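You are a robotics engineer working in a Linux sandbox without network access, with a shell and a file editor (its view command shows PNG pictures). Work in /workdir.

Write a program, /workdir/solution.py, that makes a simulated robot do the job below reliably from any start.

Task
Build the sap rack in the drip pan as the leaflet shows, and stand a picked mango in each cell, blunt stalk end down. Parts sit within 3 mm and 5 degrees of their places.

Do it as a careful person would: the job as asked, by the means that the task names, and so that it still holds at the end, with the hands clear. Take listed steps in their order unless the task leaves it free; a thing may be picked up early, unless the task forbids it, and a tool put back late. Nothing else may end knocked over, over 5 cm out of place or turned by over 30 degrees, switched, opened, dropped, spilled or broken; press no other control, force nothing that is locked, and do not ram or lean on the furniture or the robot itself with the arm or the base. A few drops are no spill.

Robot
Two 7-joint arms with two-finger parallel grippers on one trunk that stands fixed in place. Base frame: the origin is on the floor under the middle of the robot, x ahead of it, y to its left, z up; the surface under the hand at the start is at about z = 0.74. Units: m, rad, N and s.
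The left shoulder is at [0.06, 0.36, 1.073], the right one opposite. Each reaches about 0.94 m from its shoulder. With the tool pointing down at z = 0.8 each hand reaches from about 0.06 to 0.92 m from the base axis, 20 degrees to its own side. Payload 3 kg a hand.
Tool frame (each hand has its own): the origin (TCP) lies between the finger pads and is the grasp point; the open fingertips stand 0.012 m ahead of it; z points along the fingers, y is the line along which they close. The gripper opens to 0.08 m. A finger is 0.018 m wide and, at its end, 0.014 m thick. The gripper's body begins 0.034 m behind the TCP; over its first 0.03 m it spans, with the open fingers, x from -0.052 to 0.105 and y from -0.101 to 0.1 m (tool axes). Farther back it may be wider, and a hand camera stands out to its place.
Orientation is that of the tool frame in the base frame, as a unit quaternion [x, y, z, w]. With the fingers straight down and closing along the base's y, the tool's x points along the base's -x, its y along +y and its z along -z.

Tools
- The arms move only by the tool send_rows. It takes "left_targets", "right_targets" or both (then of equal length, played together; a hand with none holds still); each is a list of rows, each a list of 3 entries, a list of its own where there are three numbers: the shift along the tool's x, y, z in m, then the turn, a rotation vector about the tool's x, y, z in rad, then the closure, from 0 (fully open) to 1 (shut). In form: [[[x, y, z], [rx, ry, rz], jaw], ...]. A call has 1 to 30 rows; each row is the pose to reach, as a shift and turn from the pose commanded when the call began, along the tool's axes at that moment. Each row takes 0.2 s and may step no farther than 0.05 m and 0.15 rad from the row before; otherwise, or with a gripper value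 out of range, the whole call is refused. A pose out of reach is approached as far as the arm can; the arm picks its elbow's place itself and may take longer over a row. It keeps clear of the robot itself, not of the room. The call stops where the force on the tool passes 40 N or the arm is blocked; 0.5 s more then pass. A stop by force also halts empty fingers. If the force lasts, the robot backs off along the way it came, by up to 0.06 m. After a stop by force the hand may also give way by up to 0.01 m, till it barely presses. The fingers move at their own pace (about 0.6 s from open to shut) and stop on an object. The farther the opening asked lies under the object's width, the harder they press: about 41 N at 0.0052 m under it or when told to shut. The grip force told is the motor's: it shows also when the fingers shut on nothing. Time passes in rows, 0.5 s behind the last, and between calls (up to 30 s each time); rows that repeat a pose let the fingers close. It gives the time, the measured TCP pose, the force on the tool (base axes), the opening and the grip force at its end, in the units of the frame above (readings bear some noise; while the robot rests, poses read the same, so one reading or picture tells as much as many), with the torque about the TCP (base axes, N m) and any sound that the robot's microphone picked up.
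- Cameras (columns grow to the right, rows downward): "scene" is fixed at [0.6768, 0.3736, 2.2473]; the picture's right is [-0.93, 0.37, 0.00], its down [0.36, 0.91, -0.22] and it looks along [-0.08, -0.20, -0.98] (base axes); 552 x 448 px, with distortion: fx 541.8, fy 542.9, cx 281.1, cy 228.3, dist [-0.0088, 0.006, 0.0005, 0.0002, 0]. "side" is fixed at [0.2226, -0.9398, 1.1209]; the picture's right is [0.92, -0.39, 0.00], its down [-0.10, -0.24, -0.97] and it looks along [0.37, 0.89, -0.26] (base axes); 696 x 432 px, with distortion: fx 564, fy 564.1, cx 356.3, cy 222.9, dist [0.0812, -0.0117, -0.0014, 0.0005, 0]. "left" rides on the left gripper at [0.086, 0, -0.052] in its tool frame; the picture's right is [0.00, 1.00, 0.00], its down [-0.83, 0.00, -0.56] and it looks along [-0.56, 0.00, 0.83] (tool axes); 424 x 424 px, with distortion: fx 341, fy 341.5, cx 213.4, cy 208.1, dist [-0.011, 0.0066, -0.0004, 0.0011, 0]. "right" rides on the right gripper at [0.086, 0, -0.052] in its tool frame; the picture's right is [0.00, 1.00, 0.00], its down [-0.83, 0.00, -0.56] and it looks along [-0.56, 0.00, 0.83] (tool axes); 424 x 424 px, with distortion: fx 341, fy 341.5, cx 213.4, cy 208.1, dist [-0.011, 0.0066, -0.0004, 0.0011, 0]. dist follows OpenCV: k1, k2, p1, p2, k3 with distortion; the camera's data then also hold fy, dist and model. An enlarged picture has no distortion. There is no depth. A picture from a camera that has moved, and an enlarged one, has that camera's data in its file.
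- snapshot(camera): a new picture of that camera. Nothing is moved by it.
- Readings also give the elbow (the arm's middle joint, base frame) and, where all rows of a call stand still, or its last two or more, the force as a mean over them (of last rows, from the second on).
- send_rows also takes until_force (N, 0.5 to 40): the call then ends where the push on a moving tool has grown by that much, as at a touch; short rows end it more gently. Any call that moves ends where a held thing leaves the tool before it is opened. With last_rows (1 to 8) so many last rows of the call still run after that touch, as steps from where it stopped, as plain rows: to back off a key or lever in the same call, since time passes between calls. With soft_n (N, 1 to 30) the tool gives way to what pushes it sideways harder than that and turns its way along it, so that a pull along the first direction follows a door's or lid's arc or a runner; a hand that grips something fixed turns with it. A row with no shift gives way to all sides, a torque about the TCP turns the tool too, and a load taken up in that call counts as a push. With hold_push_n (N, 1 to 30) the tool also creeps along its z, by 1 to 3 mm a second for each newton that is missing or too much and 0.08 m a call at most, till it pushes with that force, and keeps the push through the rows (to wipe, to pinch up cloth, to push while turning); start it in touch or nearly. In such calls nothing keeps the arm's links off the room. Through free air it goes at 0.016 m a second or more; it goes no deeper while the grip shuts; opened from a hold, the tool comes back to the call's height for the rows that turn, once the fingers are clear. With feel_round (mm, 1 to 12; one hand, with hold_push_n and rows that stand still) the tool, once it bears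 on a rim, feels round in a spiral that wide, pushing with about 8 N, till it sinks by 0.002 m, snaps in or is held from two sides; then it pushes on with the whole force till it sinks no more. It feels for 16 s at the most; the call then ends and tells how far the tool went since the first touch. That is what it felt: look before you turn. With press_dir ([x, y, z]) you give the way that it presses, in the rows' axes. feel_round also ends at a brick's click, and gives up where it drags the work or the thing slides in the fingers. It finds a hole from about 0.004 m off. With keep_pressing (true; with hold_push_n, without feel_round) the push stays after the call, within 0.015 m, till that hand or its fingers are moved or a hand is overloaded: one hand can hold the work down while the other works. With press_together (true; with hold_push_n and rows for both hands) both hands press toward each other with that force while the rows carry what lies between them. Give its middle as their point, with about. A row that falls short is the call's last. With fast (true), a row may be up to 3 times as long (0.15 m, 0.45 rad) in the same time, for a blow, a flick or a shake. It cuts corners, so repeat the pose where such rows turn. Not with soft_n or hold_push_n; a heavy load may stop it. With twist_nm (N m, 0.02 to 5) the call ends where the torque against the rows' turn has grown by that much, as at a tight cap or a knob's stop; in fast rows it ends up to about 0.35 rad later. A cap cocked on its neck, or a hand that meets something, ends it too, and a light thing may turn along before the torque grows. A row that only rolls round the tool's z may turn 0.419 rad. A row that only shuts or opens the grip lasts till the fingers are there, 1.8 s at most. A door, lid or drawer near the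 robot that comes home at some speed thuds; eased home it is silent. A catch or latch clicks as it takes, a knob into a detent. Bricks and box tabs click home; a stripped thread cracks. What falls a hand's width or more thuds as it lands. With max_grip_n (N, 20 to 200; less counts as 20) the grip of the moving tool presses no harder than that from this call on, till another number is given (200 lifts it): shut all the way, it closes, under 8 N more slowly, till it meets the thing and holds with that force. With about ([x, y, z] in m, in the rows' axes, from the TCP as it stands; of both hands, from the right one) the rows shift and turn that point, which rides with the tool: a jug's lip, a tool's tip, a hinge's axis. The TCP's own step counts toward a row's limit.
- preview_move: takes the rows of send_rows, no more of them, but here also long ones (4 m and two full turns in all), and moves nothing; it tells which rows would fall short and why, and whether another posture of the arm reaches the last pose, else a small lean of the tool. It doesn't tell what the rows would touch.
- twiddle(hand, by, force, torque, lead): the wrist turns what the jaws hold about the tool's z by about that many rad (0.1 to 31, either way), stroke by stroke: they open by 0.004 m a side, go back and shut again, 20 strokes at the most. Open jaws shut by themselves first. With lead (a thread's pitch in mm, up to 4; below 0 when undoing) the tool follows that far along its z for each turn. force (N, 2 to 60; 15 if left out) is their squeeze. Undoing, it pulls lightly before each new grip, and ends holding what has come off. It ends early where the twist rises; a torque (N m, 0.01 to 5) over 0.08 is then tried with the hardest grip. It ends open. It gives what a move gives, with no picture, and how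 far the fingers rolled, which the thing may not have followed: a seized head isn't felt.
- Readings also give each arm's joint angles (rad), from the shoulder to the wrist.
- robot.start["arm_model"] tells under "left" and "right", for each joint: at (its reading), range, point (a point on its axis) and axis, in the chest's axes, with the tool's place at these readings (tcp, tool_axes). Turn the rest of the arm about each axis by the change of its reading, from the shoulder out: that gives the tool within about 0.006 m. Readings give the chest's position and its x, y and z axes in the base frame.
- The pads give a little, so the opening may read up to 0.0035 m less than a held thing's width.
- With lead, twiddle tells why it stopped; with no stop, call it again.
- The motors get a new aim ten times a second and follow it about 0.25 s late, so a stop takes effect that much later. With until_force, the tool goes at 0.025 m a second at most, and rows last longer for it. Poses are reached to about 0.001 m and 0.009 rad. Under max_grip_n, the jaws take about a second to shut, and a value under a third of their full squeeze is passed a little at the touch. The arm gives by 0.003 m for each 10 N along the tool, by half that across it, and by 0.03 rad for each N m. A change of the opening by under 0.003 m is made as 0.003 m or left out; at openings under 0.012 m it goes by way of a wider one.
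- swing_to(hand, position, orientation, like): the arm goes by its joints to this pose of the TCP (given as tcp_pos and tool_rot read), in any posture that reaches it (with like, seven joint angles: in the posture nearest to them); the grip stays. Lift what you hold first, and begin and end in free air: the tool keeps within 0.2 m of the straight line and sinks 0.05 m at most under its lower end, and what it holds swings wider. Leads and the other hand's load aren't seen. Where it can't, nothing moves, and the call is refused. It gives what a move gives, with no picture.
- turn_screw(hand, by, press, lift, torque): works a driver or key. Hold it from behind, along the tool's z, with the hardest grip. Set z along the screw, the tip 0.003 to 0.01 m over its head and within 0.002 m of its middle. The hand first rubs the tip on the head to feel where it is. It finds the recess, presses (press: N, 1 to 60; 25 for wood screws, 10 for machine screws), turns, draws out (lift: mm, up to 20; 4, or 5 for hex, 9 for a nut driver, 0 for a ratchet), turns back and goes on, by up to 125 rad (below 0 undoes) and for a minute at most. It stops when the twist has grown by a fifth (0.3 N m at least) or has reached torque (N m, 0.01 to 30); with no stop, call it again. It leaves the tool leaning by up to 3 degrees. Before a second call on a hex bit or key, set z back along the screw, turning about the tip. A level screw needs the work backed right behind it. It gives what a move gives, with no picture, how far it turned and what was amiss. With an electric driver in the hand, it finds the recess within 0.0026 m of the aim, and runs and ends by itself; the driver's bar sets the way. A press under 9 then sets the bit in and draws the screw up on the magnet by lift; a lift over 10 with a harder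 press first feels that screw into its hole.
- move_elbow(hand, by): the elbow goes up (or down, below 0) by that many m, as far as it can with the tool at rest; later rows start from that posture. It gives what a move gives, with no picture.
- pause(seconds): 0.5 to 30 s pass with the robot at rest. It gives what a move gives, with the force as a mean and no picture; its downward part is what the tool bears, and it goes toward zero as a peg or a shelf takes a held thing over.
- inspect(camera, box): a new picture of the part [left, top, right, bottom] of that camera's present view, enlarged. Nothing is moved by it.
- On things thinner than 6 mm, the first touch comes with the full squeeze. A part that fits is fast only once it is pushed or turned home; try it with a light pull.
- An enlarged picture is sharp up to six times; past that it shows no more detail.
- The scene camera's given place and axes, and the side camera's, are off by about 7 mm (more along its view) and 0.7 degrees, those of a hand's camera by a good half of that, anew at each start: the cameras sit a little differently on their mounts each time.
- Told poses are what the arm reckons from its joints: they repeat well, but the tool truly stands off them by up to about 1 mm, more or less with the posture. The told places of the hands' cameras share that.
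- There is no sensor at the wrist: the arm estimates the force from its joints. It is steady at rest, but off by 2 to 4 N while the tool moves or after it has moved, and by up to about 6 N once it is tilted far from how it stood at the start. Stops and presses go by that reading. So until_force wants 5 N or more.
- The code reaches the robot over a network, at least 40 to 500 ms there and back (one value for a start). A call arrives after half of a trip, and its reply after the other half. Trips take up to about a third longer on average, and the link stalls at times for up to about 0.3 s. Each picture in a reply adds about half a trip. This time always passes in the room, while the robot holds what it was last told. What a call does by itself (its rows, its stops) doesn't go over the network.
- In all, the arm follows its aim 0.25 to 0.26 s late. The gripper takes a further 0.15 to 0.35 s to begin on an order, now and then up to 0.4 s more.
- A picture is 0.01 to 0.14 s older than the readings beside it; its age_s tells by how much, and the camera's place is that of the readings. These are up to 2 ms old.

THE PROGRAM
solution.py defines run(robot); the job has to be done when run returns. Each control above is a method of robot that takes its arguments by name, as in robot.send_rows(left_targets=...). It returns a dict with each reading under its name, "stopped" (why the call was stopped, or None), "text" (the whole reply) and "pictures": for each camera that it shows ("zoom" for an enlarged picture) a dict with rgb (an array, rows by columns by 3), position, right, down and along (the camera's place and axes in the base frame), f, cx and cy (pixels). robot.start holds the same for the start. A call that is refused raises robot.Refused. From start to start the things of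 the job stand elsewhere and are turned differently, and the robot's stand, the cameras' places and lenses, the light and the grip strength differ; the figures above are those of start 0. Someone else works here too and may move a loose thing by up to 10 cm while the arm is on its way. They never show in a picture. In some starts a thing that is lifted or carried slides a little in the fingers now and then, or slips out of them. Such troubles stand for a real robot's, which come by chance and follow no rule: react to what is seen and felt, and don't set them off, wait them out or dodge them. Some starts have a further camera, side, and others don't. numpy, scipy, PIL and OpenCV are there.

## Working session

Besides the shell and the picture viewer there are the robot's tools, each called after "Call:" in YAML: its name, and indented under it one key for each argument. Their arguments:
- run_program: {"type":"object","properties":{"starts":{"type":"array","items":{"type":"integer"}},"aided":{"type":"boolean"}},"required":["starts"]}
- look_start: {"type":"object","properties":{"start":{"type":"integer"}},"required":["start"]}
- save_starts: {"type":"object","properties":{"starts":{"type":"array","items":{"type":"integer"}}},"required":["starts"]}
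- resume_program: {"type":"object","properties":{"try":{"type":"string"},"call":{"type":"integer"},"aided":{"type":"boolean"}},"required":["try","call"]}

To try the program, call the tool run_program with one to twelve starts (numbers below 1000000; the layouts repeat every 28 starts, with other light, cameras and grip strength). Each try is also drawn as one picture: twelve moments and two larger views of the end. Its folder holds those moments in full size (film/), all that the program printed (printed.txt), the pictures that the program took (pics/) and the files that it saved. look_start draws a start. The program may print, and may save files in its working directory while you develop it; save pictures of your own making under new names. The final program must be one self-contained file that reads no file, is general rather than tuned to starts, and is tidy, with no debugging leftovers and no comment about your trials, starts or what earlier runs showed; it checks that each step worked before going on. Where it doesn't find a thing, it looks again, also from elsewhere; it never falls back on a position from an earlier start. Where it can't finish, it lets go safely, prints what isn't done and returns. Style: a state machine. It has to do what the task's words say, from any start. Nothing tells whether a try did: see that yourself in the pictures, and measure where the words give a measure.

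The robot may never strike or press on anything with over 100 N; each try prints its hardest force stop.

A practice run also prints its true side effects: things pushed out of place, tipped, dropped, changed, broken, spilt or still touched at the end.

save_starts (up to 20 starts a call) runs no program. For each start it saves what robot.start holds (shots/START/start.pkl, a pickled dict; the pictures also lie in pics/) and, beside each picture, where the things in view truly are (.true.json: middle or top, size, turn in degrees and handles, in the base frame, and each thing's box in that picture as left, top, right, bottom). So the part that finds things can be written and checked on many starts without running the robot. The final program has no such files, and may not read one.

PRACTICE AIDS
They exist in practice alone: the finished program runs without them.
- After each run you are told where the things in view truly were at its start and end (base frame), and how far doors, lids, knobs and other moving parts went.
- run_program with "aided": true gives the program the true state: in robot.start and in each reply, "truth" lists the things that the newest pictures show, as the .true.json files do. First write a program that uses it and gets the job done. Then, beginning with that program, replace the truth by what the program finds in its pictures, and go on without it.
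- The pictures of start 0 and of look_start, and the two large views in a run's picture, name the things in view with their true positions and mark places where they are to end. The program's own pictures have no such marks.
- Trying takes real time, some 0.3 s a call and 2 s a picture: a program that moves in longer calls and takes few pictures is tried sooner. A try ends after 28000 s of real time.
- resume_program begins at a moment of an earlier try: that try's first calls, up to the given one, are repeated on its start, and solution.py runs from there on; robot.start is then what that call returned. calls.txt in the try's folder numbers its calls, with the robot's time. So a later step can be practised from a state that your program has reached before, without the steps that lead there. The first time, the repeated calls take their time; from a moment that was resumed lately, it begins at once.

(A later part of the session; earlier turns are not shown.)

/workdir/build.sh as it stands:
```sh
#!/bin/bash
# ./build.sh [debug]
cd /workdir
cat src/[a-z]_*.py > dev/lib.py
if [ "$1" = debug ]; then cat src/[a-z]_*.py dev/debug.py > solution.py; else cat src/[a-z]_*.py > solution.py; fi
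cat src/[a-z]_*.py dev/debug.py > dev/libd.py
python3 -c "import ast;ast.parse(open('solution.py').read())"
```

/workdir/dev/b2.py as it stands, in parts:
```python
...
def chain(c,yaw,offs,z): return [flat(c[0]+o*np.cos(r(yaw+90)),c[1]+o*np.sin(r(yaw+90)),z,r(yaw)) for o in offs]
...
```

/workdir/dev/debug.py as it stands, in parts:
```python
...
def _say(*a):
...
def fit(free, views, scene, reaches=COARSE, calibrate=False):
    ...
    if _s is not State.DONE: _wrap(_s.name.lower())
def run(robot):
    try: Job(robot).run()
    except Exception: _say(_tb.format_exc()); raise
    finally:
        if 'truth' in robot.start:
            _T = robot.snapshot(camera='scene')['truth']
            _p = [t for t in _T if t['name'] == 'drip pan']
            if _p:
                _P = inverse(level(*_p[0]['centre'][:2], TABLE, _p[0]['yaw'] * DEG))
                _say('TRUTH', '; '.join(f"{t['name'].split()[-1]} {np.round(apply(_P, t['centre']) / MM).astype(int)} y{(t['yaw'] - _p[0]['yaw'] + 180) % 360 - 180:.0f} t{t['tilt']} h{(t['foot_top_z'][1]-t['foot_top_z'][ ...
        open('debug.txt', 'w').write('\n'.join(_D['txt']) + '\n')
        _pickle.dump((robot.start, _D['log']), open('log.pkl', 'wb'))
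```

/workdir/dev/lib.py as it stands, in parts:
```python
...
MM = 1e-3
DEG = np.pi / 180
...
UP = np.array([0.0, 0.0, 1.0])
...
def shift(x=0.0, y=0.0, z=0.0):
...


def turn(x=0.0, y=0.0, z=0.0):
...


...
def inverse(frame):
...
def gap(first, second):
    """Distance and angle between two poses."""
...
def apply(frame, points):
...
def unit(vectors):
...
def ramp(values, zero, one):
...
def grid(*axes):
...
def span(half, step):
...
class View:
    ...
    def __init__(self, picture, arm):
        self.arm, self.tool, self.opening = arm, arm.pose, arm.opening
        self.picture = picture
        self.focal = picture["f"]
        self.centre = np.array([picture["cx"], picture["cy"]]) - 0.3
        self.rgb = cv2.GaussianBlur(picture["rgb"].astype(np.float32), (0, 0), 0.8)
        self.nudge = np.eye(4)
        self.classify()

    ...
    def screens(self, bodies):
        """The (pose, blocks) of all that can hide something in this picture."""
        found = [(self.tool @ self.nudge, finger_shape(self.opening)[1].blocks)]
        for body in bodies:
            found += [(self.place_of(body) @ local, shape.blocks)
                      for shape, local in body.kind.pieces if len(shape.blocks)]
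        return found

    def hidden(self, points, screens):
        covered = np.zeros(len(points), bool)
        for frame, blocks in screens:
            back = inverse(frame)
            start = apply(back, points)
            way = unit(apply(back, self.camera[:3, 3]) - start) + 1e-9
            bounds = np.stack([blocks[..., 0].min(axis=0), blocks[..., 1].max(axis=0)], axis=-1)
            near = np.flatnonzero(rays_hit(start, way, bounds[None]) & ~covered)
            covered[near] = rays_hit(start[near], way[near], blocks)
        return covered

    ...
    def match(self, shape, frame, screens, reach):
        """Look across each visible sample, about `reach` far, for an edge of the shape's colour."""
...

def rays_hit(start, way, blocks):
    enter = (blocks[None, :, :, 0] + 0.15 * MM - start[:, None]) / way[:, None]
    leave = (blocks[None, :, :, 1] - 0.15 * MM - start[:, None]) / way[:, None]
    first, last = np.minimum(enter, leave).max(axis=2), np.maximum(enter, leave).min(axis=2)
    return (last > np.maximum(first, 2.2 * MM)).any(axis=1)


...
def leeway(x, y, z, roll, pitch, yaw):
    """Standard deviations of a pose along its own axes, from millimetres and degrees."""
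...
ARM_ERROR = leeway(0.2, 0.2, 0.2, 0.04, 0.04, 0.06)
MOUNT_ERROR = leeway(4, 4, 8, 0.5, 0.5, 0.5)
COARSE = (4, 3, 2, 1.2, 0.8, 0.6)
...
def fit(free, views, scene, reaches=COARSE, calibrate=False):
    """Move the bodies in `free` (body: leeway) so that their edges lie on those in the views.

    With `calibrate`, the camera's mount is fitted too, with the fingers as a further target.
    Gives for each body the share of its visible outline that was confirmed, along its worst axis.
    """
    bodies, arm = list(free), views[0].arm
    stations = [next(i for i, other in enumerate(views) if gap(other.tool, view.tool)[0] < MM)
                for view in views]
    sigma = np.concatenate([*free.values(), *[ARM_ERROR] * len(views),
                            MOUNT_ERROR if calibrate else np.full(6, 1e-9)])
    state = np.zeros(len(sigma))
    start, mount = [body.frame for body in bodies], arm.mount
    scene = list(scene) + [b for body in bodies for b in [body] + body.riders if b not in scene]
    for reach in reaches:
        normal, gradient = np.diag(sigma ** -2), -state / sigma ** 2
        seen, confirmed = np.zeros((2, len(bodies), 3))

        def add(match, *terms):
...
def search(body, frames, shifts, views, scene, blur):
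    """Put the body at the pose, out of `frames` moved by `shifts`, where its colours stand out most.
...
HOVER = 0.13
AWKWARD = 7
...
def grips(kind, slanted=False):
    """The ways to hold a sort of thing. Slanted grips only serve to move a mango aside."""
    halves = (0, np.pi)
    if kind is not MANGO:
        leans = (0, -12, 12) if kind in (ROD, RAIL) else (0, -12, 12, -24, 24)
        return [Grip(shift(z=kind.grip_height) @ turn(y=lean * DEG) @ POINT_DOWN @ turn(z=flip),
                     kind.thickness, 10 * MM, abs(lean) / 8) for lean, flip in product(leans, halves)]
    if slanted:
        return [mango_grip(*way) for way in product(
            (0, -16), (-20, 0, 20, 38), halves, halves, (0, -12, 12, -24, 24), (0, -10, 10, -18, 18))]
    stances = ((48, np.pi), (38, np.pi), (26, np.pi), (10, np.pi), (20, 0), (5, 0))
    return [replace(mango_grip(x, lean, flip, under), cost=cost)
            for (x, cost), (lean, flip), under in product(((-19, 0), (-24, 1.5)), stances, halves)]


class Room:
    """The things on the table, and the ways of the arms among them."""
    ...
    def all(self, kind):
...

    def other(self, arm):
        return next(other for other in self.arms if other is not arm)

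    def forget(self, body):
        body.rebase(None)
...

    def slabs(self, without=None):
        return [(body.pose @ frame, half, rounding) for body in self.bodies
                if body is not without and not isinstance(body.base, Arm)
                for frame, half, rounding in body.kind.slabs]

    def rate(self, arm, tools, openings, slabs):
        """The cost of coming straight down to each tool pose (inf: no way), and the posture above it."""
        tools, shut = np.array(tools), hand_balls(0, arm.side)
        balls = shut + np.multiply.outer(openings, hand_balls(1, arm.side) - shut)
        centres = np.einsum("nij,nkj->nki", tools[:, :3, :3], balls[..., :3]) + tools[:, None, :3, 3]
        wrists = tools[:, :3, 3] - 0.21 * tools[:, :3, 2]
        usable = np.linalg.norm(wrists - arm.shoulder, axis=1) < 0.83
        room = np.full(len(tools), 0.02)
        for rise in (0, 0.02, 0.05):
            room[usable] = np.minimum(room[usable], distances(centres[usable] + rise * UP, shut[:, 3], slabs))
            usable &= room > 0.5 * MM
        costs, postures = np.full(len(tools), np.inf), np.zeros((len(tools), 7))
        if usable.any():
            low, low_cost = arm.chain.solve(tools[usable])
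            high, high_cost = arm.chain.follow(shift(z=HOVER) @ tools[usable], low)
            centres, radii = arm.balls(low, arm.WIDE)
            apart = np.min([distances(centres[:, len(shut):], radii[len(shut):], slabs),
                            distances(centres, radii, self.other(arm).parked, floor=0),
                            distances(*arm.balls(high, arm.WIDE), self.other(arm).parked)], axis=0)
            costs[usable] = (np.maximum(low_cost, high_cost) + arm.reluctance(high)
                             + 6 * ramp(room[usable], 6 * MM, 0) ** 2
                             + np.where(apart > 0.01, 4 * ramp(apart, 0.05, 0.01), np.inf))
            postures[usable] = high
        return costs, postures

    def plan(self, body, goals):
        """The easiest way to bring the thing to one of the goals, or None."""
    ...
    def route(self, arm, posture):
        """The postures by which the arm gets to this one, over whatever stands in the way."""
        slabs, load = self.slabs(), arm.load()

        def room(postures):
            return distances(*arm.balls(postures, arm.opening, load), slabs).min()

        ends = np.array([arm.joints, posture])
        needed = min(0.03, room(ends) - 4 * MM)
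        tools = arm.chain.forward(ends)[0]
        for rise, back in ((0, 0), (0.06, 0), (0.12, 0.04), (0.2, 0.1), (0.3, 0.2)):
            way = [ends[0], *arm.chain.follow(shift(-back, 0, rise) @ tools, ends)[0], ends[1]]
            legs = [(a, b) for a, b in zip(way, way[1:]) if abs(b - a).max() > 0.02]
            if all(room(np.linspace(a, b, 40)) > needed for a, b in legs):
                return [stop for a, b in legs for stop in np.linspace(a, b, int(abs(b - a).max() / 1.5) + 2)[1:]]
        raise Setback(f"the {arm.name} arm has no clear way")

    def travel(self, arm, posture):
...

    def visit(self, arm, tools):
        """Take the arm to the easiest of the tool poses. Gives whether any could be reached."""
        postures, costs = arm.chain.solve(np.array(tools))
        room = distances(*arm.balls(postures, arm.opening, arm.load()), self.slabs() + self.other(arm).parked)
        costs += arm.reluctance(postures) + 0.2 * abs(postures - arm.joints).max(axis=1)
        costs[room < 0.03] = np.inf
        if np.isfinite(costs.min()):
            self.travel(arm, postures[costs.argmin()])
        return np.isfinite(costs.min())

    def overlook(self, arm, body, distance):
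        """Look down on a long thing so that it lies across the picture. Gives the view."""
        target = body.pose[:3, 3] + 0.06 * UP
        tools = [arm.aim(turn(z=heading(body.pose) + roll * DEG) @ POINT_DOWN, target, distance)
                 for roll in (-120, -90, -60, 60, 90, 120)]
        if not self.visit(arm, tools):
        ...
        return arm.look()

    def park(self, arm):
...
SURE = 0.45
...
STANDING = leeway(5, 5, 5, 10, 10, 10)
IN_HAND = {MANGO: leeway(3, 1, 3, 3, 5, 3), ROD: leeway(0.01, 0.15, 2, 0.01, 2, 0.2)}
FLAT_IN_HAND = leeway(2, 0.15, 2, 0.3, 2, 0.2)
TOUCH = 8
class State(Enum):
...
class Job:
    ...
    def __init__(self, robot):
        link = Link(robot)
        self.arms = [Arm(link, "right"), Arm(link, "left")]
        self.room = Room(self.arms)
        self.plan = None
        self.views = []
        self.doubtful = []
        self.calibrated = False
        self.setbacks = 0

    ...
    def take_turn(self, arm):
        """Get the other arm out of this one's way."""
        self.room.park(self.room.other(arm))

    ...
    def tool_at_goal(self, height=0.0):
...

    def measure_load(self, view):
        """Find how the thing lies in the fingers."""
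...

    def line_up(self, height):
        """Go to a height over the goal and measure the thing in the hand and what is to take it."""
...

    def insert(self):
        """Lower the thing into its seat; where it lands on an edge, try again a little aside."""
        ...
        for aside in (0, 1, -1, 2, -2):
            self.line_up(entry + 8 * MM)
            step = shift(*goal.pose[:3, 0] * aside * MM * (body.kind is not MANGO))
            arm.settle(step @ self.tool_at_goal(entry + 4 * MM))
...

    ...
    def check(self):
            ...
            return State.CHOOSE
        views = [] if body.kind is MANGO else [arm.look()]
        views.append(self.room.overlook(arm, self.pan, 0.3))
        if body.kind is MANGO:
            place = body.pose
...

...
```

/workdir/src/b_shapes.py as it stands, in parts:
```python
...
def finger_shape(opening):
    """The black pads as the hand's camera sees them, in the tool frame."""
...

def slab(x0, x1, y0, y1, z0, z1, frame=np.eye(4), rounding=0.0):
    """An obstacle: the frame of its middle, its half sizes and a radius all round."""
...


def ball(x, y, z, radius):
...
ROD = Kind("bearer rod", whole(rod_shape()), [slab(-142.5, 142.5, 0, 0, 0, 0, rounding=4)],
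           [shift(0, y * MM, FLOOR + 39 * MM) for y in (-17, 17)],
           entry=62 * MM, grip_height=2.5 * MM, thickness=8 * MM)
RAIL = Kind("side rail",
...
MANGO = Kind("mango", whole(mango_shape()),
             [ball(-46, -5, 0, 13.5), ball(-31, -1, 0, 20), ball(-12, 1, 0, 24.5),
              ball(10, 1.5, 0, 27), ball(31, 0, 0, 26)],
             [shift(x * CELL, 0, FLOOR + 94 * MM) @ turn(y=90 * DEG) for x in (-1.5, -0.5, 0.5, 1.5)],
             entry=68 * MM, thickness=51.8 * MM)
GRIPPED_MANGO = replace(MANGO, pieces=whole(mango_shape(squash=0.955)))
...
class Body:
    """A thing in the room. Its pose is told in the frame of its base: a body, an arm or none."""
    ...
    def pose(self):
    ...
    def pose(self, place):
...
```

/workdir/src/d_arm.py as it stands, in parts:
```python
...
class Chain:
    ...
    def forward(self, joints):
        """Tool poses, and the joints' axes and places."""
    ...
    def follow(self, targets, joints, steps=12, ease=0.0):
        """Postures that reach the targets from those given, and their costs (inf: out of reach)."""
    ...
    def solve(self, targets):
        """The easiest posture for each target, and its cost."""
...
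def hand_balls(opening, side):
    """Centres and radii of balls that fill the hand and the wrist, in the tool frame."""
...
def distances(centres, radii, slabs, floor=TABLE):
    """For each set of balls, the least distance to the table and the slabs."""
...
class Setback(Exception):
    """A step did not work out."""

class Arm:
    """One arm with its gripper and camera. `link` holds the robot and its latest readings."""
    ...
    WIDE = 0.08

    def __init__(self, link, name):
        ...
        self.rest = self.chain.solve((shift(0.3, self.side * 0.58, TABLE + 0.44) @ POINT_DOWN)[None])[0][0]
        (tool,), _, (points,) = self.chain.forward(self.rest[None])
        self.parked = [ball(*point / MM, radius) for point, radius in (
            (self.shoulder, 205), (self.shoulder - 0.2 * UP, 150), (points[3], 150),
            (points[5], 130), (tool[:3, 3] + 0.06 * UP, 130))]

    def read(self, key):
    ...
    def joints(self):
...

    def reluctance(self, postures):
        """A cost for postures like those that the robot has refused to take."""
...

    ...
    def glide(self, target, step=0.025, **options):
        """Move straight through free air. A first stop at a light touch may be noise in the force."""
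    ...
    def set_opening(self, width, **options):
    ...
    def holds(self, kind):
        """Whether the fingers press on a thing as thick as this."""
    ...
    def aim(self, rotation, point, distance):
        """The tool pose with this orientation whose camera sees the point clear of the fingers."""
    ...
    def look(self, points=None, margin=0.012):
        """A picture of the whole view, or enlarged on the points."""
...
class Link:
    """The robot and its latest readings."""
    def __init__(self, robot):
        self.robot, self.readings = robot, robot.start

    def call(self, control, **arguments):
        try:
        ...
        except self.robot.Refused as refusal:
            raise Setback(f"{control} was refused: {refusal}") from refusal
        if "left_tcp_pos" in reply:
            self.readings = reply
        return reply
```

View /tmp/m.png

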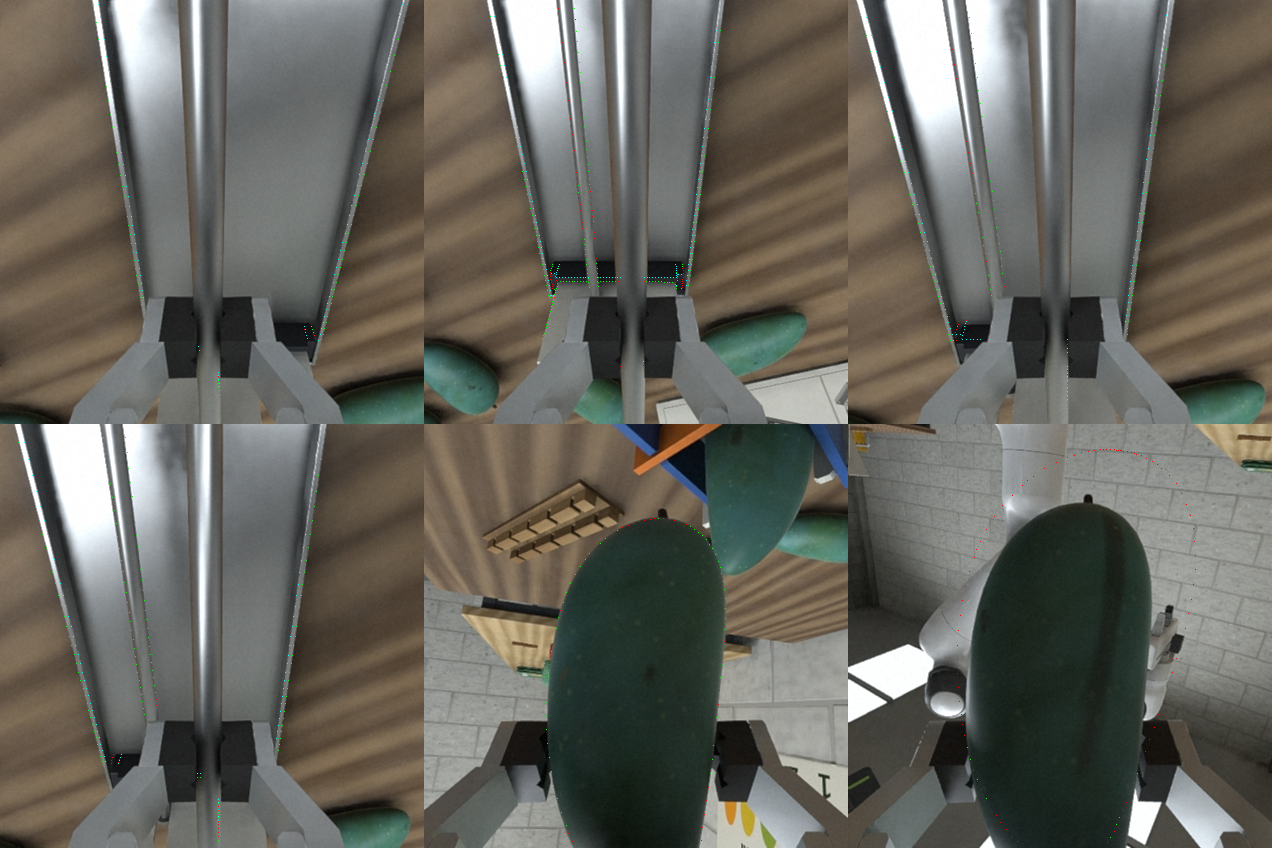

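```bash
cd /workdir
cp -r src /tmp/src_022 && python3 - <<'E'
import re
def sub(path, old, new, count=1):
    s=open(path).read()
    assert s.count(old)>=1, (path, old)
    s=s.replace(old,new) if count==0 else s.replace(old,new,count)
    open(path,'w').write(s)
b,c,d,e,f=['src/%s.py'%n for n in ('b_shapes','c_vision','d_arm','e_room','f_job')]

sub(b,'''def slab(x0''','''HAND_BLOCKS = np.array([(-21, 21, -102, 102, -107, -33), (-54, -19, -18, 18, -82, -43),
                        (19, 112, -18, 18, -97, -45), (-46, 46, -46, 46, -290, -105)]).reshape(-1, 3, 2) * MM


def slab(x0''')
sub(b,"FLOOR + 94 * MM) @ turn(y=90 * DEG)","FLOOR + 98.5 * MM) @ turn(y=90 * DEG)")
sub(b,"entry=68 * MM","entry=62 * MM")

sub(c,'''        self.picture = picture
''','''        self.hands = [(arm.pose, finger_shape(arm.opening)[1].blocks),
                      (arm.other.pose, finger_shape(arm.other.opening)[1].blocks),
                      (arm.other.pose, HAND_BLOCKS)]
        self.picture = picture
''')
sub(c,'''        found = [(self.tool @ self.nudge, finger_shape(self.opening)[1].blocks)]
''','''        found = list(self.hands)
''')
sub(c,'''MOUNT_ERROR =''','''OTHER_ARM_ERROR = leeway(1, 1, 1, 0.15, 0.15, 0.15)
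MOUNT_ERROR =''')
sub(c,'''*[ARM_ERROR] * len(views),
''','''*[ARM_ERROR if view.arm is arm else OTHER_ARM_ERROR for view in views],
''')
sub(c,'''            way = unit(apply(back, self.camera[:3, 3]) - start) + 1e-9
''','''            way = apply(back, self.camera[:3, 3]) - start + 1e-9
''')
sub(c,'''def rays_hit(start, way, blocks):
''','''def rays_hit(start, way, blocks):
    """Whether a block lies on the way from each start, leaving out its first bit."""
''')
sub(c,'''    return (last > np.maximum(first, 2.2 * MM)).any(axis=1)
''','''    return (np.minimum(last, 1) > np.maximum(first, 2.2 * MM / np.linalg.norm(way, axis=1)[:, None])).any(axis=1)
''')

sub(d,'''        (tool,), _, (points,) = self.chain.forward(self.rest[None])
        self.parked = [ball(*point / MM, radius) for point, radius in (
            (self.shoulder, 205), (self.shoulder - 0.2 * UP, 150), (points[3], 150),
            (points[5], 130), (tool[:3, 3] + 0.06 * UP, 130))]
''','''        self.parked = self.bulk(self.rest)

    @property
    def other(self):
        return next(arm for arm in self.link.arms if arm is not self)
''')
sub(d,'''    def reluctance(''','''    def bulk(self, joints):
        """Balls round the arm in a posture, wide enough for the robot to let the other arm near them."""
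        (tool,), _, (points,) = self.chain.forward(joints[None])
        elbow, wrist = points[3], points[5]
        return [ball(*point / MM, radius) for point, radius in (
            (self.shoulder, 205), (self.shoulder - 0.2 * UP, 150), (elbow, 150), ((elbow + wrist) / 2, 130),
            (wrist, 130), (apply(tool, (0, 0, -0.06)), 130))]

    def reluctance(''')
sub(d,'''        self.robot, self.readings = robot, robot.start
''','''        self.robot, self.readings = robot, robot.start
        self.arms = [Arm(self, "right"), Arm(self, "left")]
''')
sub(d,'''            self.readings = reply
        return reply''','''            self.readings = reply
        if "left the tool" in (reply.get("stopped") or ""):
            raise Setback("a thing has left the fingers")
        return reply''')

sub(e,'''    def other(self, arm):
        return next(other for other in self.arms if other is not arm)

''','')
sub(e,'self.other(arm)','arm.other',0)
sub(e,"product(((-19, 0), (-24, 1.5)), stances, halves)","product(((-15, 0), (-19, 1.5)), stances, halves)")
sub(e,'''        slabs, load = self.slabs(), arm.load()
''','''        slabs, load = self.slabs() + self.slabs(on=arm.other), arm.load()
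''')
sub(e,'''    def slabs(self, without=None):
        return [(body.pose @ frame, half, rounding) for body in self.bodies
                if body is not without and not isinstance(body.base, Arm)
                for frame, half, rounding in body.kind.slabs]
''','''    def slabs(self, without=None, on=None):
        """The bulk of what is on the table, or of an arm's load."""
        bodies = on.riders if on else [body for body in self.bodies if body.base not in self.arms]
        return [(body.pose @ frame, half, rounding) for body in bodies if body is not without
                for frame, half, rounding in body.kind.slabs]
''')
s=open(e).read()
i=s.index('    def visit('); j=s.index('    def overlook(')
s=s[:i]+'''    def visit(self, arm, tools, costs=0.0, obstacles=()):
        """Take the arm to the easiest of the tool poses. Gives whether any could be reached."""
        postures, strain = arm.chain.solve(np.array(tools))
        balls = arm.balls(postures, arm.opening, arm.load())
        room = np.minimum(distances(*balls, self.slabs() + self.slabs(on=arm.other)),
                          distances(*balls, arm.other.bulk(arm.other.joints) + list(obstacles)))
        costs = (costs + strain + 0.2 * abs(postures - arm.joints).max(axis=1)
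                 + np.where(room > 0.03, 2 * ramp(room, 0.08, 0.03), np.inf))
        for _ in range(3):
            best = (costs + arm.reluctance(postures)).argmin()
            if not np.isfinite(costs[best]):
                break
            try:
                self.travel(arm, postures[best])
                return True
            except NoWay:
                costs[best] = np.inf
        return False

    def watch(self, holder, point):
        """Bring the other camera to where it sees the holder's load from the side, down to this point."""
        arm, tools, costs = holder.other, [], []
        lowered = holder.chain.follow((shift(z=-HOVER) @ holder.pose)[None], holder.joints[None])[0][0]
        centres, radii = (part[..., len(hand_balls(0, 1)):, :] if part.ndim > 1 else part[len(hand_balls(0, 1)):]
                          for part in holder.balls(np.array([holder.joints, lowered]), holder.opening))
        for bearing, dip, roll in product(range(0, 360, 15), (15, 30, 45), range(0, 360, 90)):
            camera = turn(z=bearing * DEG) @ turn(x=-(90 + dip) * DEG) @ turn(z=roll * DEG)
            squareness = abs(camera[:3, 2] @ holder.pose[:3, 1])
            tool = arm.aim(camera @ inverse(arm.mount), point + HOVER / 3 * UP, 0.38)
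            sight = np.linspace(point + HOVER / 2 * UP, (tool @ arm.mount)[:3, 3], 8)
            if squareness > 0.45 and (np.linalg.norm(sight[:, None, None] - centres, axis=-1) > radii + 0.04).all():
                tools.append(tool)
                costs.append(8 * (1 - squareness))
        arm.set_opening(arm.WIDE)
        return bool(tools) and self.visit(arm, tools, np.array(costs), holder.bulk(lowered))

'''+s[j:]
s=s.replace('''raise Setback(f"the {arm.name} arm has no clear way")''','''raise NoWay(f"the {arm.name} arm has no clear way")''')
open(e,'w').write(s)
sub(d,'''class Arm:''','''class NoWay(Setback):
    """A move could not even begin."""


class Arm:''')
sub(d,'''raise Setback(f"{control} was refused''','''raise NoWay(f"{control} was refused''')

sub(f,'''        link = Link(robot)
        self.arms = [Arm(link, "right"), Arm(link, "left")]
''','''        self.arms = Link(robot).arms
''')
sub(f,"self.room.park(self.room.other(arm))","self.room.park(arm.other)")
sub(f,'''IN_HAND = {MANGO: leeway(3, 1, 3, 3, 5, 3), ROD: leeway(0.01, 0.15, 2, 0.01, 2, 0.2)}
''','''UNMOVED = leeway(1.5, 1.5, 0.4, 0.1, 0.1, 0.4)
IN_HAND = {MANGO: leeway(3, 1, 3, 3, 5, 3), ROD: leeway(2, 0.15, 1, 0.01, 2, 0.2)}
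''')
s=open(f).read()
i=s.index('    def measure_load('); j=s.index('    def insert(')
s=s[:i]+'''    def look_at_load(self):
        """Pictures of the thing in the hand and of its goal, from that hand and from the watching one."""
        arm, body, goal = self.plan.arm, self.plan.body, self.plan.goal
        views = [arm.look()]
        if self.watching:
            views.append(arm.other.look(np.r_[body.corners, apply(goal.pose, body.kind.corners)], 0.04))
        return views

    def measure_load(self):
        """Find how the thing lies in the fingers, and where its goal is."""
        arm, body, goal = self.plan.arm, self.plan.body, self.plan.goal
        if not arm.holds(body.kind):
            raise Setback(f"the {body.kind.name} has slipped out of the fingers")
        views, scene = self.look_at_load(), [other for other in self.room.bodies if other is not body]
        load = Body(GRIPPED_MANGO if body.kind is MANGO else body.kind, body.frame, arm)
        freedom = {load: IN_HAND.get(body.kind, FLAT_IN_HAND)}
        results = [(fit(freedom, views, scene)[load], load.frame)]
        if results[0][0] < 0.7:
            slides = grid(span(15 * MM, 2.5 * MM), [0], span(15 * MM, 2.5 * MM)) @ arm.pose[:3, :3].T
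            search(load, [arm.pose @ turn(y=a) @ body.frame for a in span(45 * DEG, 3 * DEG)],
                   slides, views[-1:], scene, 2 * MM)
            results.append((fit(freedom, views, scene)[load], load.frame))
        load.frame = max(results, key=lambda result: result[0])[1]
        if goal.base and (self.watching or body.kind is not MANGO):
            if fit(freedom | {goal.base: UNMOVED}, views, scene)[goal.base] < SURE:
                raise Setback(f"the {goal.base.kind.name} is not where it was")
        body.frame = load.frame

    def carry(self):
        """Bring the thing over its goal. If it has shifted in the fingers, the plan is made anew."""
        arm, body, goal = self.plan.arm, self.plan.body, self.plan.goal
        self.take_turn(arm)
        self.room.travel(arm, self.plan.over_goal)
        arm.glide(self.tool_at_goal(HOVER))
        self.watching = self.room.watch(arm, apply(goal.pose, body.kind.corners).mean(axis=0))
        self.measure_load()
        distance, angle = gap(inverse(body.frame), self.plan.grip.frame)
        if distance > 5 * MM or angle > 5 * DEG:
            self.plan = self.room.plan(body, [goal])
            if not self.plan or self.plan.cost > AWKWARD:
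                return State.CHOOSE
            return State.CARRY
        return State.INSERT

'''+s[j:]
s=s.replace('''            self.line_up(entry + 8 * MM)
''','''            arm.glide(self.tool_at_goal(entry + 8 * MM))
            self.measure_load()
''')
s=s.replace('''        self.calibrated = False
''','''        self.calibrated = self.watching = False
''')
s=s.replace('''        views = [] if body.kind is MANGO else [arm.look()]
        views.append(self.room.overlook(arm, self.pan, 0.3))
''','''        views = self.look_at_load()
        self.take_turn(arm)
        views.insert(0, self.room.overlook(arm, self.pan, 0.3))
''')
open(f,'w').write(s)
E
sed -i 's/cv2.imwrite(f"dbg\/{_D\[.n.\]:03d}.png", _overlay(views\[0\], list(free), scene))/cv2.imwrite(f"dbg\/{_D['"'"'n'"'"']:03d}.png", np.hstack([_overlay(v, list(free), scene) for v in (views[:1] + views[1:][-1:])]))/' dev/debug.py && grep -n imwrite dev/debug.py && cat dev/feas.py
```

```text
33:        cv2.imwrite(f"dbg/{_D['n']:03d}.png", np.hstack([_overlay(v, list(free), scene) for v in (views[:1] + views[1:][-1:])]))
# offline planning feasibility from truth
from lib import *
import pickle,json,sys,time
np.set_printoptions(precision=2,suppress=True,linewidth=200)
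class R: pass
def world(s):
    r=R(); r.start=pickle.load(open(f'shots/{s}/start.pkl','rb')); job=Job(r)
    th={}
    for cam in('scene','side','left','right'):
        try:
            for t in json.load(open(f'shots/{s}/pics/000_{cam}.true.json'))['things']: th[(t['name'],tuple(t['centre']))]=t
        except FileNotFoundError: pass
    T=list(th.values()); g=lambda n:[t for t in T if t['name']==n]
    t=g('drip pan')[0]; B=job.room.bodies
    B.append(Body(PAN,level(*t['centre'][:2],TABLE,t['yaw']*DEG)))
    for kind,n,first in((STAND,'plate stand','end plate'),(REST,'rail rest','bearer rod')):
        p=g(first)[0]; yaw=p['yaw']*DEG
        if g(n): t=g(n)[0]
        else:
            ps=g(first)+g('cell divider' if kind is STAND else 'side rail'); t=dict(centre=np.mean([q['centre'] for q in ps],0))
        F=level(*t['centre'][:2],TABLE,yaw)
        if apply(inverse(F),p['centre'])[1]>0: F=F@HALF_TURN
        b=Body(kind,F); b.riders=[Body(k,f,b) for k,f in STORES[kind]]; B+= [b]+b.riders
    for t in g('picked mango'): B.append(Body(MANGO,lying_mango(*t['centre'][:2],t['yaw']*DEG,False)))
    return job,r
if __name__=='__main__':
  for s in map(int,sys.argv[1:]):
    job,r=world(s); out=[]; t0=time.time()
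    far=max(b.pose[0,3] for b in job.room.bodies if abs(b.pose[1,3])<0.2)
    job.room.bodies.append(Body(LEAFLET,level(max(far+0.053,0.82),0.03,TABLE,-np.pi/2)))
    job.doubtful=[b for k in LEAFLET_ORDER for b in job.room.loose(k)]
    for _ in range(20):
        try: st=job.choose()
        except Setback as e: out.append(str(e)); break
        if st is State.FINISH: break
        p=job.plan; tool=p.goal.pose@p.grip.frame
        out.append(f"{p.body.kind.name.split()[-1][:3]}{p.goal.seat}{p.arm.name[0]}:{p.cost:.1f}/{np.degrees(np.arccos(min(1,-tool[2,2]))):.0f}")
        p.body.rebase(p.goal.base); p.body.frame=p.goal.frame; p.body.seat=p.goal.seat
    print(s,f'{time.time()-t0:.0f}s',' '.join(out),flush=True)
```

```bash
cd /workdir && ./build.sh debug && (python3 dev/feas.py 1 3 5 7 & python3 dev/feas.py 0 4 6 9; wait)
```

```text
1 18s pla0r:0.5/0 pla1r:0.2/0 divNoner:8.1/24 rod1l:0.4/0 rod0l:1.4/0 rai1l:0.5/0 rai0l:0.4/0 div0r:0.4/0 div1r:0.3/0 div2r:0.3/0 man0r:4.8/85 man1r:3.4/64 man2r:3.2/64 man3r:3.6/85
0 29s manNoner:1.0/6 pla1r:0.4/0 pla0r:0.3/0 rod0l:0.3/0 rod1l:1.3/0 rai0l:0.2/0 rai1l:0.3/0 div2l:0.8/0 div1l:0.8/0 div0r:0.3/0 man3l:1.9/42 man2r:3.2/42 man1r:3.4/64 man0r:2.5/80
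3 46s pla0r:3.4/0 pla1r:7.6/24 rod1l:0.4/0 rod0l:1.4/0 rai1l:0.3/0 rai0l:0.3/0 div0r:0.4/0 div1l:0.7/0 div2r:0.6/0 man0r:2.9/42 man1l:3.1/42 man2l:4.1/64 man3l:5.9/42
4 43s pla0r:0.8/0 pla1r:1.8/0 rod1l:1.7/0 rod0l:1.4/0 rai1l:0.3/0 rai0l:0.3/0 div0r:0.3/0 div1r:0.4/0 div2r:0.5/0 man0r:2.0/80 man1l:3.3/42 man2r:7.7/64 man3r:7.8/52
6 29s manNonel:10.3/44 pla0r:0.5/0 pla1r:0.3/0 rod1l:0.3/0 rod0l:1.4/0 rai1l:0.5/0 rai0l:1.0/0 div0r:0.4/0 div1r:0.4/0 div2r:0.4/0 man0r:2.4/64 man1r:3.9/42 man2l:3.1/64 man3r:2.8/70
5 37s pla0l:0.5/0 pla1r:0.4/0 rod1l:0.4/0 rod0l:1.4/0 rai1l:0.3/0 rai0l:0.3/0 div0l:0.5/0 div1l:0.5/0 div2l:0.5/0 man0r:3.9/80 man1r:5.6/64 man2r:6.8/80 man3r:3.2/70
7 37s pla0r:0.5/0 pla1r:1.6/0 rod1l:1.4/0 rod0l:1.6/0 rai1l:0.3/0 rai0l:0.3/0 div0r:0.4/0 div1r:0.4/0 div2r:0.4/0 man0l:2.4/64 man1r:3.5/64 man2r:4.4/64 man3r:4.0/64
9 37s pla1r:0.5/0 pla0r:0.3/0 rod0l:0.3/0 rod1l:1.4/0 rai0l:0.4/0 rai1l:1.7/0 div2r:0.5/0 div1r:0.5/0 div0r:0.4/0 man3l:2.4/42 man2r:3.4/42 man1r:3.1/64 man0r:2.5/80
```

Call:
run_program:
  starts: [1,3,5,7]
  aided: true

```text
start 1: the program ran to its end; ended at 861 s after 591 calls; force stops 0; side effects: none; picture: runs/023_start1/film.png
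truly, at the start (base frame, m): drip pan middle [0.602, -0.063, 0.753], turned -98.0 degrees; end plate middle [0.513, -0.416, 0.795], turned -19.0 degrees; end plate middle [0.499, -0.455, 0.795], turned -19.0 degrees; cell divider middle [0.554, -0.296, 0.766], turned -19.0 degrees; cell divider middle [0.54, -0.336, 0.766], turned -19.0 degrees; cell divider middle [0.527, -0.376, 0.766], turned -19.0 degrees; bearer rod middle [0.688, 0.312, 0.761], turned -74.0 degrees; side rail middle [0.769, 0.334, 0.766], turned -74.0 degrees; bearer rod middle [0.728, 0.323, 0.761], turned -74.0 degrees; side rail middle [0.81, 0.346, 0.766], turned -74.0 degrees; picked mango middle [0.77, -0.259, 0.763], turned 3.0 degrees; picked mango middle [0.711, -0.374, 0.763], turned -5.0 degrees; picked mango middle [0.691, -0.48, 0.763], turned -13.0 degrees; picked mango middle [0.773, -0.112, 0.763], turned -59.0 degrees; plate stand middle [0.527, -0.376, 0.75], turned -109.0 degrees; rail rest middle [0.749, 0.329, 0.751], turned -74.0 degrees
truly, at the end (base frame, m): drip pan middle [0.602, -0.063, 0.753], turned -98.0 degrees; end plate middle [0.62, 0.074, 0.792], turned 173.0 degrees; end plate middle [0.584, -0.2, 0.792], turned -7.0 degrees; cell divider middle [0.611, 0.006, 0.822], turned -7.0 degrees; cell divider middle [0.593, -0.131, 0.821], turned -7.0 degrees; cell divider middle [0.602, -0.062, 0.821], turned -7.0 degrees; bearer rod middle [0.619, -0.065, 0.784], turned -97.0 degrees; side rail middle [0.636, -0.067, 0.821], turned -97.0 degrees; bearer rod middle [0.584, -0.061, 0.784], turned -97.0 degrees; side rail middle [0.567, -0.058, 0.821], turned -97.0 degrees; picked mango middle [0.593, -0.167, 0.841], turned 136.0 degrees; picked mango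 middle [0.599, -0.095, 0.84], turned 5.0 degrees; picked mango middle [0.608, -0.027, 0.84], turned -53.0 degrees; picked mango middle [0.615, 0.035, 0.838], turned 79.0 degrees

start 3: the program ran to its end; ended at 870 s after 551 calls; force stops 0; side effects: none; picture: runs/023_start3/film.png
truly, at the start (base frame, m): drip pan middle [0.449, 0.108, 0.753], turned 149.0 degrees; end plate middle [0.392, -0.26, 0.795], turned -36.0 degrees; end plate middle [0.367, -0.293, 0.795], turned -36.0 degrees; cell divider middle [0.466, -0.158, 0.766], turned -36.0 degrees; cell divider middle [0.441, -0.192, 0.766], turned -36.0 degrees; cell divider middle [0.417, -0.226, 0.766], turned -36.0 degrees; bearer rod middle [0.493, 0.442, 0.761], turned -103.0 degrees; side rail middle [0.576, 0.423, 0.766], turned -103.0 degrees; bearer rod middle [0.534, 0.433, 0.761], turned -103.0 degrees; side rail middle [0.617, 0.414, 0.766], turned -103.0 degrees; picked mango middle [0.712, -0.093, 0.763], turned 20.0 degrees; picked mango middle [0.599, -0.199, 0.763], turned 4.0 degrees; picked mango middle [0.643, -0.36, 0.763], turned 39.0 degrees; picked mango middle [0.713, 0.109, 0.763], turned -99.0 degrees; rail rest middle [0.555, 0.428, 0.751], turned -103.0 degrees; plate stand middle [0.417, -0.226, 0.75], turned -126.0 degrees
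truly, at the end (base frame, m): drip pan middle [0.449, 0.108, 0.753], turned 149.0 degrees; end plate middle [0.568, 0.038, 0.792], turned -121.0 degrees; end plate middle [0.331, 0.179, 0.792], turned -121.0 degrees; cell divider middle [0.391, 0.144, 0.822], turned -121.0 degrees; cell divider middle [0.509, 0.073, 0.822], turned -121.0 degrees; cell divider middle [0.45, 0.109, 0.822], turned -121.0 degrees; bearer rod middle [0.441, 0.093, 0.784], turned -31.0 degrees; side rail middle [0.467, 0.138, 0.821], turned -31.0 degrees; bearer rod middle [0.459, 0.123, 0.784], turned -31.0 degrees; side rail middle [0.432, 0.079, 0.822], turned -31.0 degrees; picked mango middle [0.417, 0.127, 0.838], turned -26.0 degrees; picked mango middle [0.479, 0.082, 0.839], turned 100.0 degrees; picked mango middle [0.541, 0.063, 0.839], turned -87.0 degrees; picked mango middle [0.355, 0.155, 0.838], turned 66.0 degrees

start 5: the program ran to its end; ended at 989 s after 578 calls; force stops 0; side effects: none; picture: runs/023_start5/film.png
truly, at the start (base frame, m): drip pan middle [0.454, 0.05, 0.753], turned -174.0 degrees; end plate middle [0.443, -0.221, 0.795], turned 34.0 degrees; end plate middle [0.466, -0.256, 0.795], turned 34.0 degrees; cell divider middle [0.373, -0.116, 0.766], turned 34.0 degrees; cell divider middle [0.396, -0.151, 0.766], turned 34.0 degrees; cell divider middle [0.42, -0.186, 0.766], turned 34.0 degrees; bearer rod middle [0.495, 0.362, 0.761], turned -78.0 degrees; side rail middle [0.577, 0.378, 0.766], turned -78.0 degrees; bearer rod middle [0.536, 0.37, 0.761], turned -78.0 degrees; side rail middle [0.619, 0.387, 0.766], turned -78.0 degrees; picked mango middle [0.605, -0.111, 0.763], turned -13.0 degrees; picked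 mango middle [0.701, -0.221, 0.763], turned 8.0 degrees; picked mango middle [0.622, -0.321, 0.763], turned 5.0 degrees; picked mango middle [0.725, 0.044, 0.763], turned -64.0 degrees; rail rest middle [0.557, 0.374, 0.751], turned -78.0 degrees; plate stand middle [0.42, -0.186, 0.75], turned -56.0 degrees
truly, at the end (base frame, m): drip pan middle [0.454, 0.05, 0.753], turned -174.0 degrees; end plate middle [0.591, 0.064, 0.792], turned 96.0 degrees; end plate middle [0.316, 0.034, 0.792], turned 96.0 degrees; cell divider middle [0.454, 0.049, 0.821], turned 96.0 degrees; cell divider middle [0.522, 0.056, 0.821], turned 96.0 degrees; cell divider middle [0.385, 0.041, 0.821], turned 96.0 degrees; bearer rod middle [0.456, 0.031, 0.784], turned -174.0 degrees; side rail middle [0.458, 0.014, 0.821], turned -174.0 degrees; bearer rod middle [0.452, 0.066, 0.784], turned -174.0 degrees; side rail middle [0.45, 0.083, 0.821], turned 6.0 degrees; picked mango middle [0.493, 0.053, 0.839], turned -156.0 degrees; picked mango middle [0.349, 0.033, 0.841], turned 54.0 degrees; picked mango middle [0.42, 0.044, 0.838], turned -174.0 degrees; picked mango middle [0.552, 0.059, 0.838], turned 11.0 degrees
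grasp: the left hand did not get to its goal: stopped in row 3 (left hand): the force on the tool changed by as much as was asked; the commanded pose now lies on the row's line, as far along as the tool got

start 7: the program ran to its end; ended at 1109 s after 624 calls; force stops 0; side effects: none; picture: runs/023_start7/film.png
truly, at the start (base frame, m): drip pan middle [0.468, 0.022, 0.753], turned -153.0 degrees; end plate middle [0.468, -0.322, 0.795], turned -28.0 degrees; end plate middle [0.448, -0.358, 0.795], turned -28.0 degrees; cell divider middle [0.528, -0.211, 0.766], turned -28.0 degrees; cell divider middle [0.508, -0.248, 0.766], turned -28.0 degrees; cell divider middle [0.488, -0.285, 0.766], turned -28.0 degrees; bearer rod middle [0.445, 0.321, 0.761], turned -82.0 degrees; side rail middle [0.529, 0.333, 0.766], turned -82.0 degrees; bearer rod middle [0.487, 0.327, 0.761], turned -82.0 degrees; side rail middle [0.571, 0.339, 0.766], turned -82.0 degrees; picked mango middle [0.73, -0.141, 0.763], turned 20.0 degrees; picked mango middle [0.783, -0.28, 0.763], turned -4.0 degrees; picked mango middle [0.721, -0.377, 0.763], turned -13.0 degrees; picked mango middle [0.717, 0.092, 0.763], turned -72.0 degrees; rail rest middle [0.508, 0.33, 0.751], turned -82.0 degrees; plate stand middle [0.488, -0.285, 0.75], turned -118.0 degrees
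truly, at the end (base frame, m): drip pan middle [0.468, 0.022, 0.753], turned -153.0 degrees; end plate middle [0.592, 0.083, 0.792], turned 117.0 degrees; end plate middle [0.345, -0.04, 0.792], turned 116.0 degrees; cell divider middle [0.407, -0.009, 0.821], turned -63.0 degrees; cell divider middle [0.53, 0.052, 0.822], turned 116.0 degrees; cell divider middle [0.469, 0.022, 0.821], turned 116.0 degrees; bearer rod middle [0.46, 0.037, 0.784], turned -154.0 degrees; side rail middle [0.453, 0.053, 0.821], turned -154.0 degrees; bearer rod middle [0.476, 0.006, 0.784], turned -154.0 degrees; side rail middle [0.484, -0.009, 0.821], turned -154.0 degrees; picked mango middle [0.504, 0.038, 0.839], turned -136.0 degrees; picked mango middle [0.378, -0.023, 0.838], turned -122.0 degrees; picked mango middle [0.442, 0.008, 0.838], turned -137.0 degrees; picked mango middle [0.556, 0.064, 0.839], turned 53.0 degrees
insert: the drip pan is not where it was
approach: the mango is not where it was
```

```bash
cd /workdir && cat > dev/rp.py <<'E'
# compact report of runs:  python3 dev/rp.py 023
import sys,glob,re
for d in sorted(sum((glob.glob(f'runs/{p}*') for p in sys.argv[1:]),[]),key=lambda d:(d[:8],int(d.split('start')[1]))):
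    try: L=open(d+'/debug.txt').read().split('\n')
    except FileNotFoundError: print(d,'no debug'); continue
    out=[];state=''
    for l in L:
        n=re.match(r'\[(\d+)\]',l); n=n.group(1) if n else ''
        if '== ' in l: state=l.split()[2]
        if ' plan ' in l:
            m=re.search(r'plan (\w)\w+ (?:\w+ )?(\w+) seat (\w+) cost ([\d.]+) lean (-?\d+) x (-?\d+) camx (\S+) az (-?\d+)',l)
            out.append(f'{m[2][:3]}{m[3][0]}{m[1]}'+(f'({m[5]},{m[6]},{"up" if m[7][0]=="-" else "un"},az{m[8]})' if m[2]=='mango' else ''))
        elif 'SETBACK' in l: out.append(f'!![{n}]{l.split("SETBACK")[1][:60]}!!')
        elif 'REFUSED' in l: out.append(f'ref[{n}]')
        elif 'stopped:' in l: out.append(f'~{state[:3]}')
        elif 'lean' in l and 'in pan' in l: out.append('L'+l.split('lean')[1].strip())
        elif 'NOWATCH' in l: out.append('NOWATCH')
        elif 'Traceback' in l: out.append('CRASH')
        elif 'NOTE' in l: out.append(f'<[{n}]{l.split("NOTE")[1]}>')
        elif 'TRUTH' in l: out.append('T:'+','.join(re.findall(r'mango [^;]* (t\d+ h\d+)',l)))
        elif re.search(r'fit\d+ ',l) and state in('carry','insert'):
            m=re.search(r'fit(\d+) (?:\w+ )?(\w+) share ([\d.]+) moved \[([^]]*)\]',l); v=[float(x) for x in m[4].split()]
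            if max(map(abs,v[:3]))>2.5 or max(map(abs,v[3:]))>4 or float(m[3])<0.5: out.append(f'{{f{m[1]} {m[2][:3]} {m[3]} '+','.join(f'{x:.0f}' for x in v)+'}')
    print(d[5:],' '.join(out)); print()
E
python3 - <<'E'
s=open('/workdir/dev/debug.py').read()
s=s.replace("def run(robot):","""_watch = Room.watch
def _w(self, holder, point):
    r = _watch(self, holder, point)
    if not r: _say('NOWATCH')
    return r
Room.watch = _w
def run(robot):""")
open('/workdir/dev/debug.py','w').write(s)
E
python3 dev/rp.py 023; grep -h TRUTH runs/023_*/debug.txt | cut -c1-700 | head -2
```

```text
023_start1 pla1r pla0r divNr ~ins rod0l {f66 rod 0.29 -1,0,2,0,0,-0} {f69 rod 0.31 -0,0,0,0,0,-0} rod1l {f77 rod 0.26 1,0,1,-0,-0,-0} {f80 rod 0.30 -1,0,-0,-0,-1,-0} rai0l rai1l div2r div1r div0r man3r(5,-19,up,az180) {f130 man 0.88 3,0,-2,2,2,-2} L2 man2r(26,-15,un,az-45) L3 man1r(26,-15,un,az-45) {f150 man 0.46 0,0,0,0,0,-0} {f151 man 0.46 0,0,0,0,-0,-0} {f152 man 0.48 -0,0,0,0,0,-0} L3 man0r(5,-19,up,az-90) L5 T:t92 h121,t89 h121,t88 h120,t91 h123

023_start3 pla0r {f40 pan 0.47 -2,1,0,0,0,-0} {f42 pan 0.87 -3,-0,-0,0,0,-0} pla1r {f50 pla 0.45 -0,-0,-0,-0,0,-0} rod1l rod0l rai1l rai0l div0r div1l div2r man0r(48,-15,un,az-135) L12 man1l(48,-15,un,az45) L12 man2l(10,-19,un,az0) L2 man3l(48,-19,un,az30) L12 T:t90 h122,t79 h127,t80 h125,t80 h126

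023_start5 pla1l pla0r rod0l {f58 rod 0.30 1,-0,0,0,0,0} {f61 rod 0.39 -0,-0,-1,-0,-1,0} rod1l {f68 rod 0.37 1,-0,-0,0,0,0} {f69 rod 0.35 1,-0,-0,0,0,0} rai0l rai1l div2l ~ins div1l div0l man3l(38,-15,un,az135) ~gra ~gra !![392] the left hand did not get to its goal: stopped in row 3 (le!! man3l(5,-19,up,az180) L1 man2r(26,-19,un,az-30) {f153 man 0.45 0,0,0,0,1,-0} L4 man1r(10,-19,un,az-15) {f160 man 0.35 -0,0,-0,0,-0,-1} {f161 man 0.35 -0,0,-0,-0,-0,-1} {f162 man 0.32 0,0,-0,-1,-0,-1} L2 man0r(20,-19,up,az-90) {f167 man 0.48 -1,-0,1,3,-0,-1} {f169 man 0.39 -1,-0,1,3,-0,-1} L4 T:t86 h125,t93 h123,t90 h119,t90 h121

023_start7 pla1r {f42 pan 0.35 1,1,0,0,-0,0} !![60] the drip pan is not where it was!! pla1r manNr(0,0,up,az-99) !![102] the mango is not where it was!! pla0r rod0l {f111 rod 0.47 0,-0,-0,0,-0,0} {f114 rod 0.38 2,-0,-1,0,-0,-0} ~ins rod1l {f122 rod 0.41 1,-0,-0,0,-0,-0} {f125 rod 0.39 2,-0,-0,0,-0,0} rai0l rai1l div2r div1r div0r man3l(26,-15,un,az135) {f178 man 0.49 -0,0,1,3,0,0} L5 man2r(26,-19,un,az-30) {f182 man 0.75 3,0,-2,-1,6,-2} L2 man1r(10,-19,un,az-15) {f193 man 0.78 0,-0,-4,0,6,3} {f197 man 0.47 -0,0,0,-1,0,-0} {f198 man 0.49 -0,0,0,-1,0,-0} {f199 man 0.34 0,-0,1,-0,2,0} {f199 pan 0.70 -1,-3,-0,0,-0,0} L3 man0r(10,-15,un,az-15) {f208 man 0.40 0,0,1,1,0,-0} L9 T:t86 h124,t88 h121,t87 h124,t82 h127

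[590] TRUTH plate [-138   -1   52] y-89 t0 h95; plate [138   1  52] y91 t0 h95; divider [-70  -1  82] y91 t2 h37; divider [69  1 81] y91 t0 h36; divider [-1  0 81] y91 t0 h36; rod [ 0 17 44] y1 t11 h16; rail [-1 34 81] y1 t0 h36; rod [  1 -18  44] y1 t12 h17; rail [  0 -35  81] y1 t0 h36; mango [104   6 101] y-126 t92 h121; mango [ 32   1 100] y103 t89 h121; mango [-36   1 100] y45 t88 h120; mango [-99  -1  98] y177 t91 h123
[550] TRUTH plate [-138   -1   52] y90 t0 h95; plate [138   0  52] y90 t0 h95; divider [68 -1 82] y90 t0 h37; divider [-69  -1  82] y90 t0 h37; divider [ 0 -1 82] y90 t0 h37; rod [-1 17 44] y-180 t11 h16; rail [  0 -35  81] y-180 t0 h36; rod [ -1 -18  44] y-180 t11 h16; rail [ 0 34 82] y-180 t2 h37; mango [37  0 98] y-175 t90 h122; mango [-39   7  99] y-49 t79 h127; mango [-102   -9   99] y124 t80 h125; mango [105   8  98] y-83 t80 h126
```

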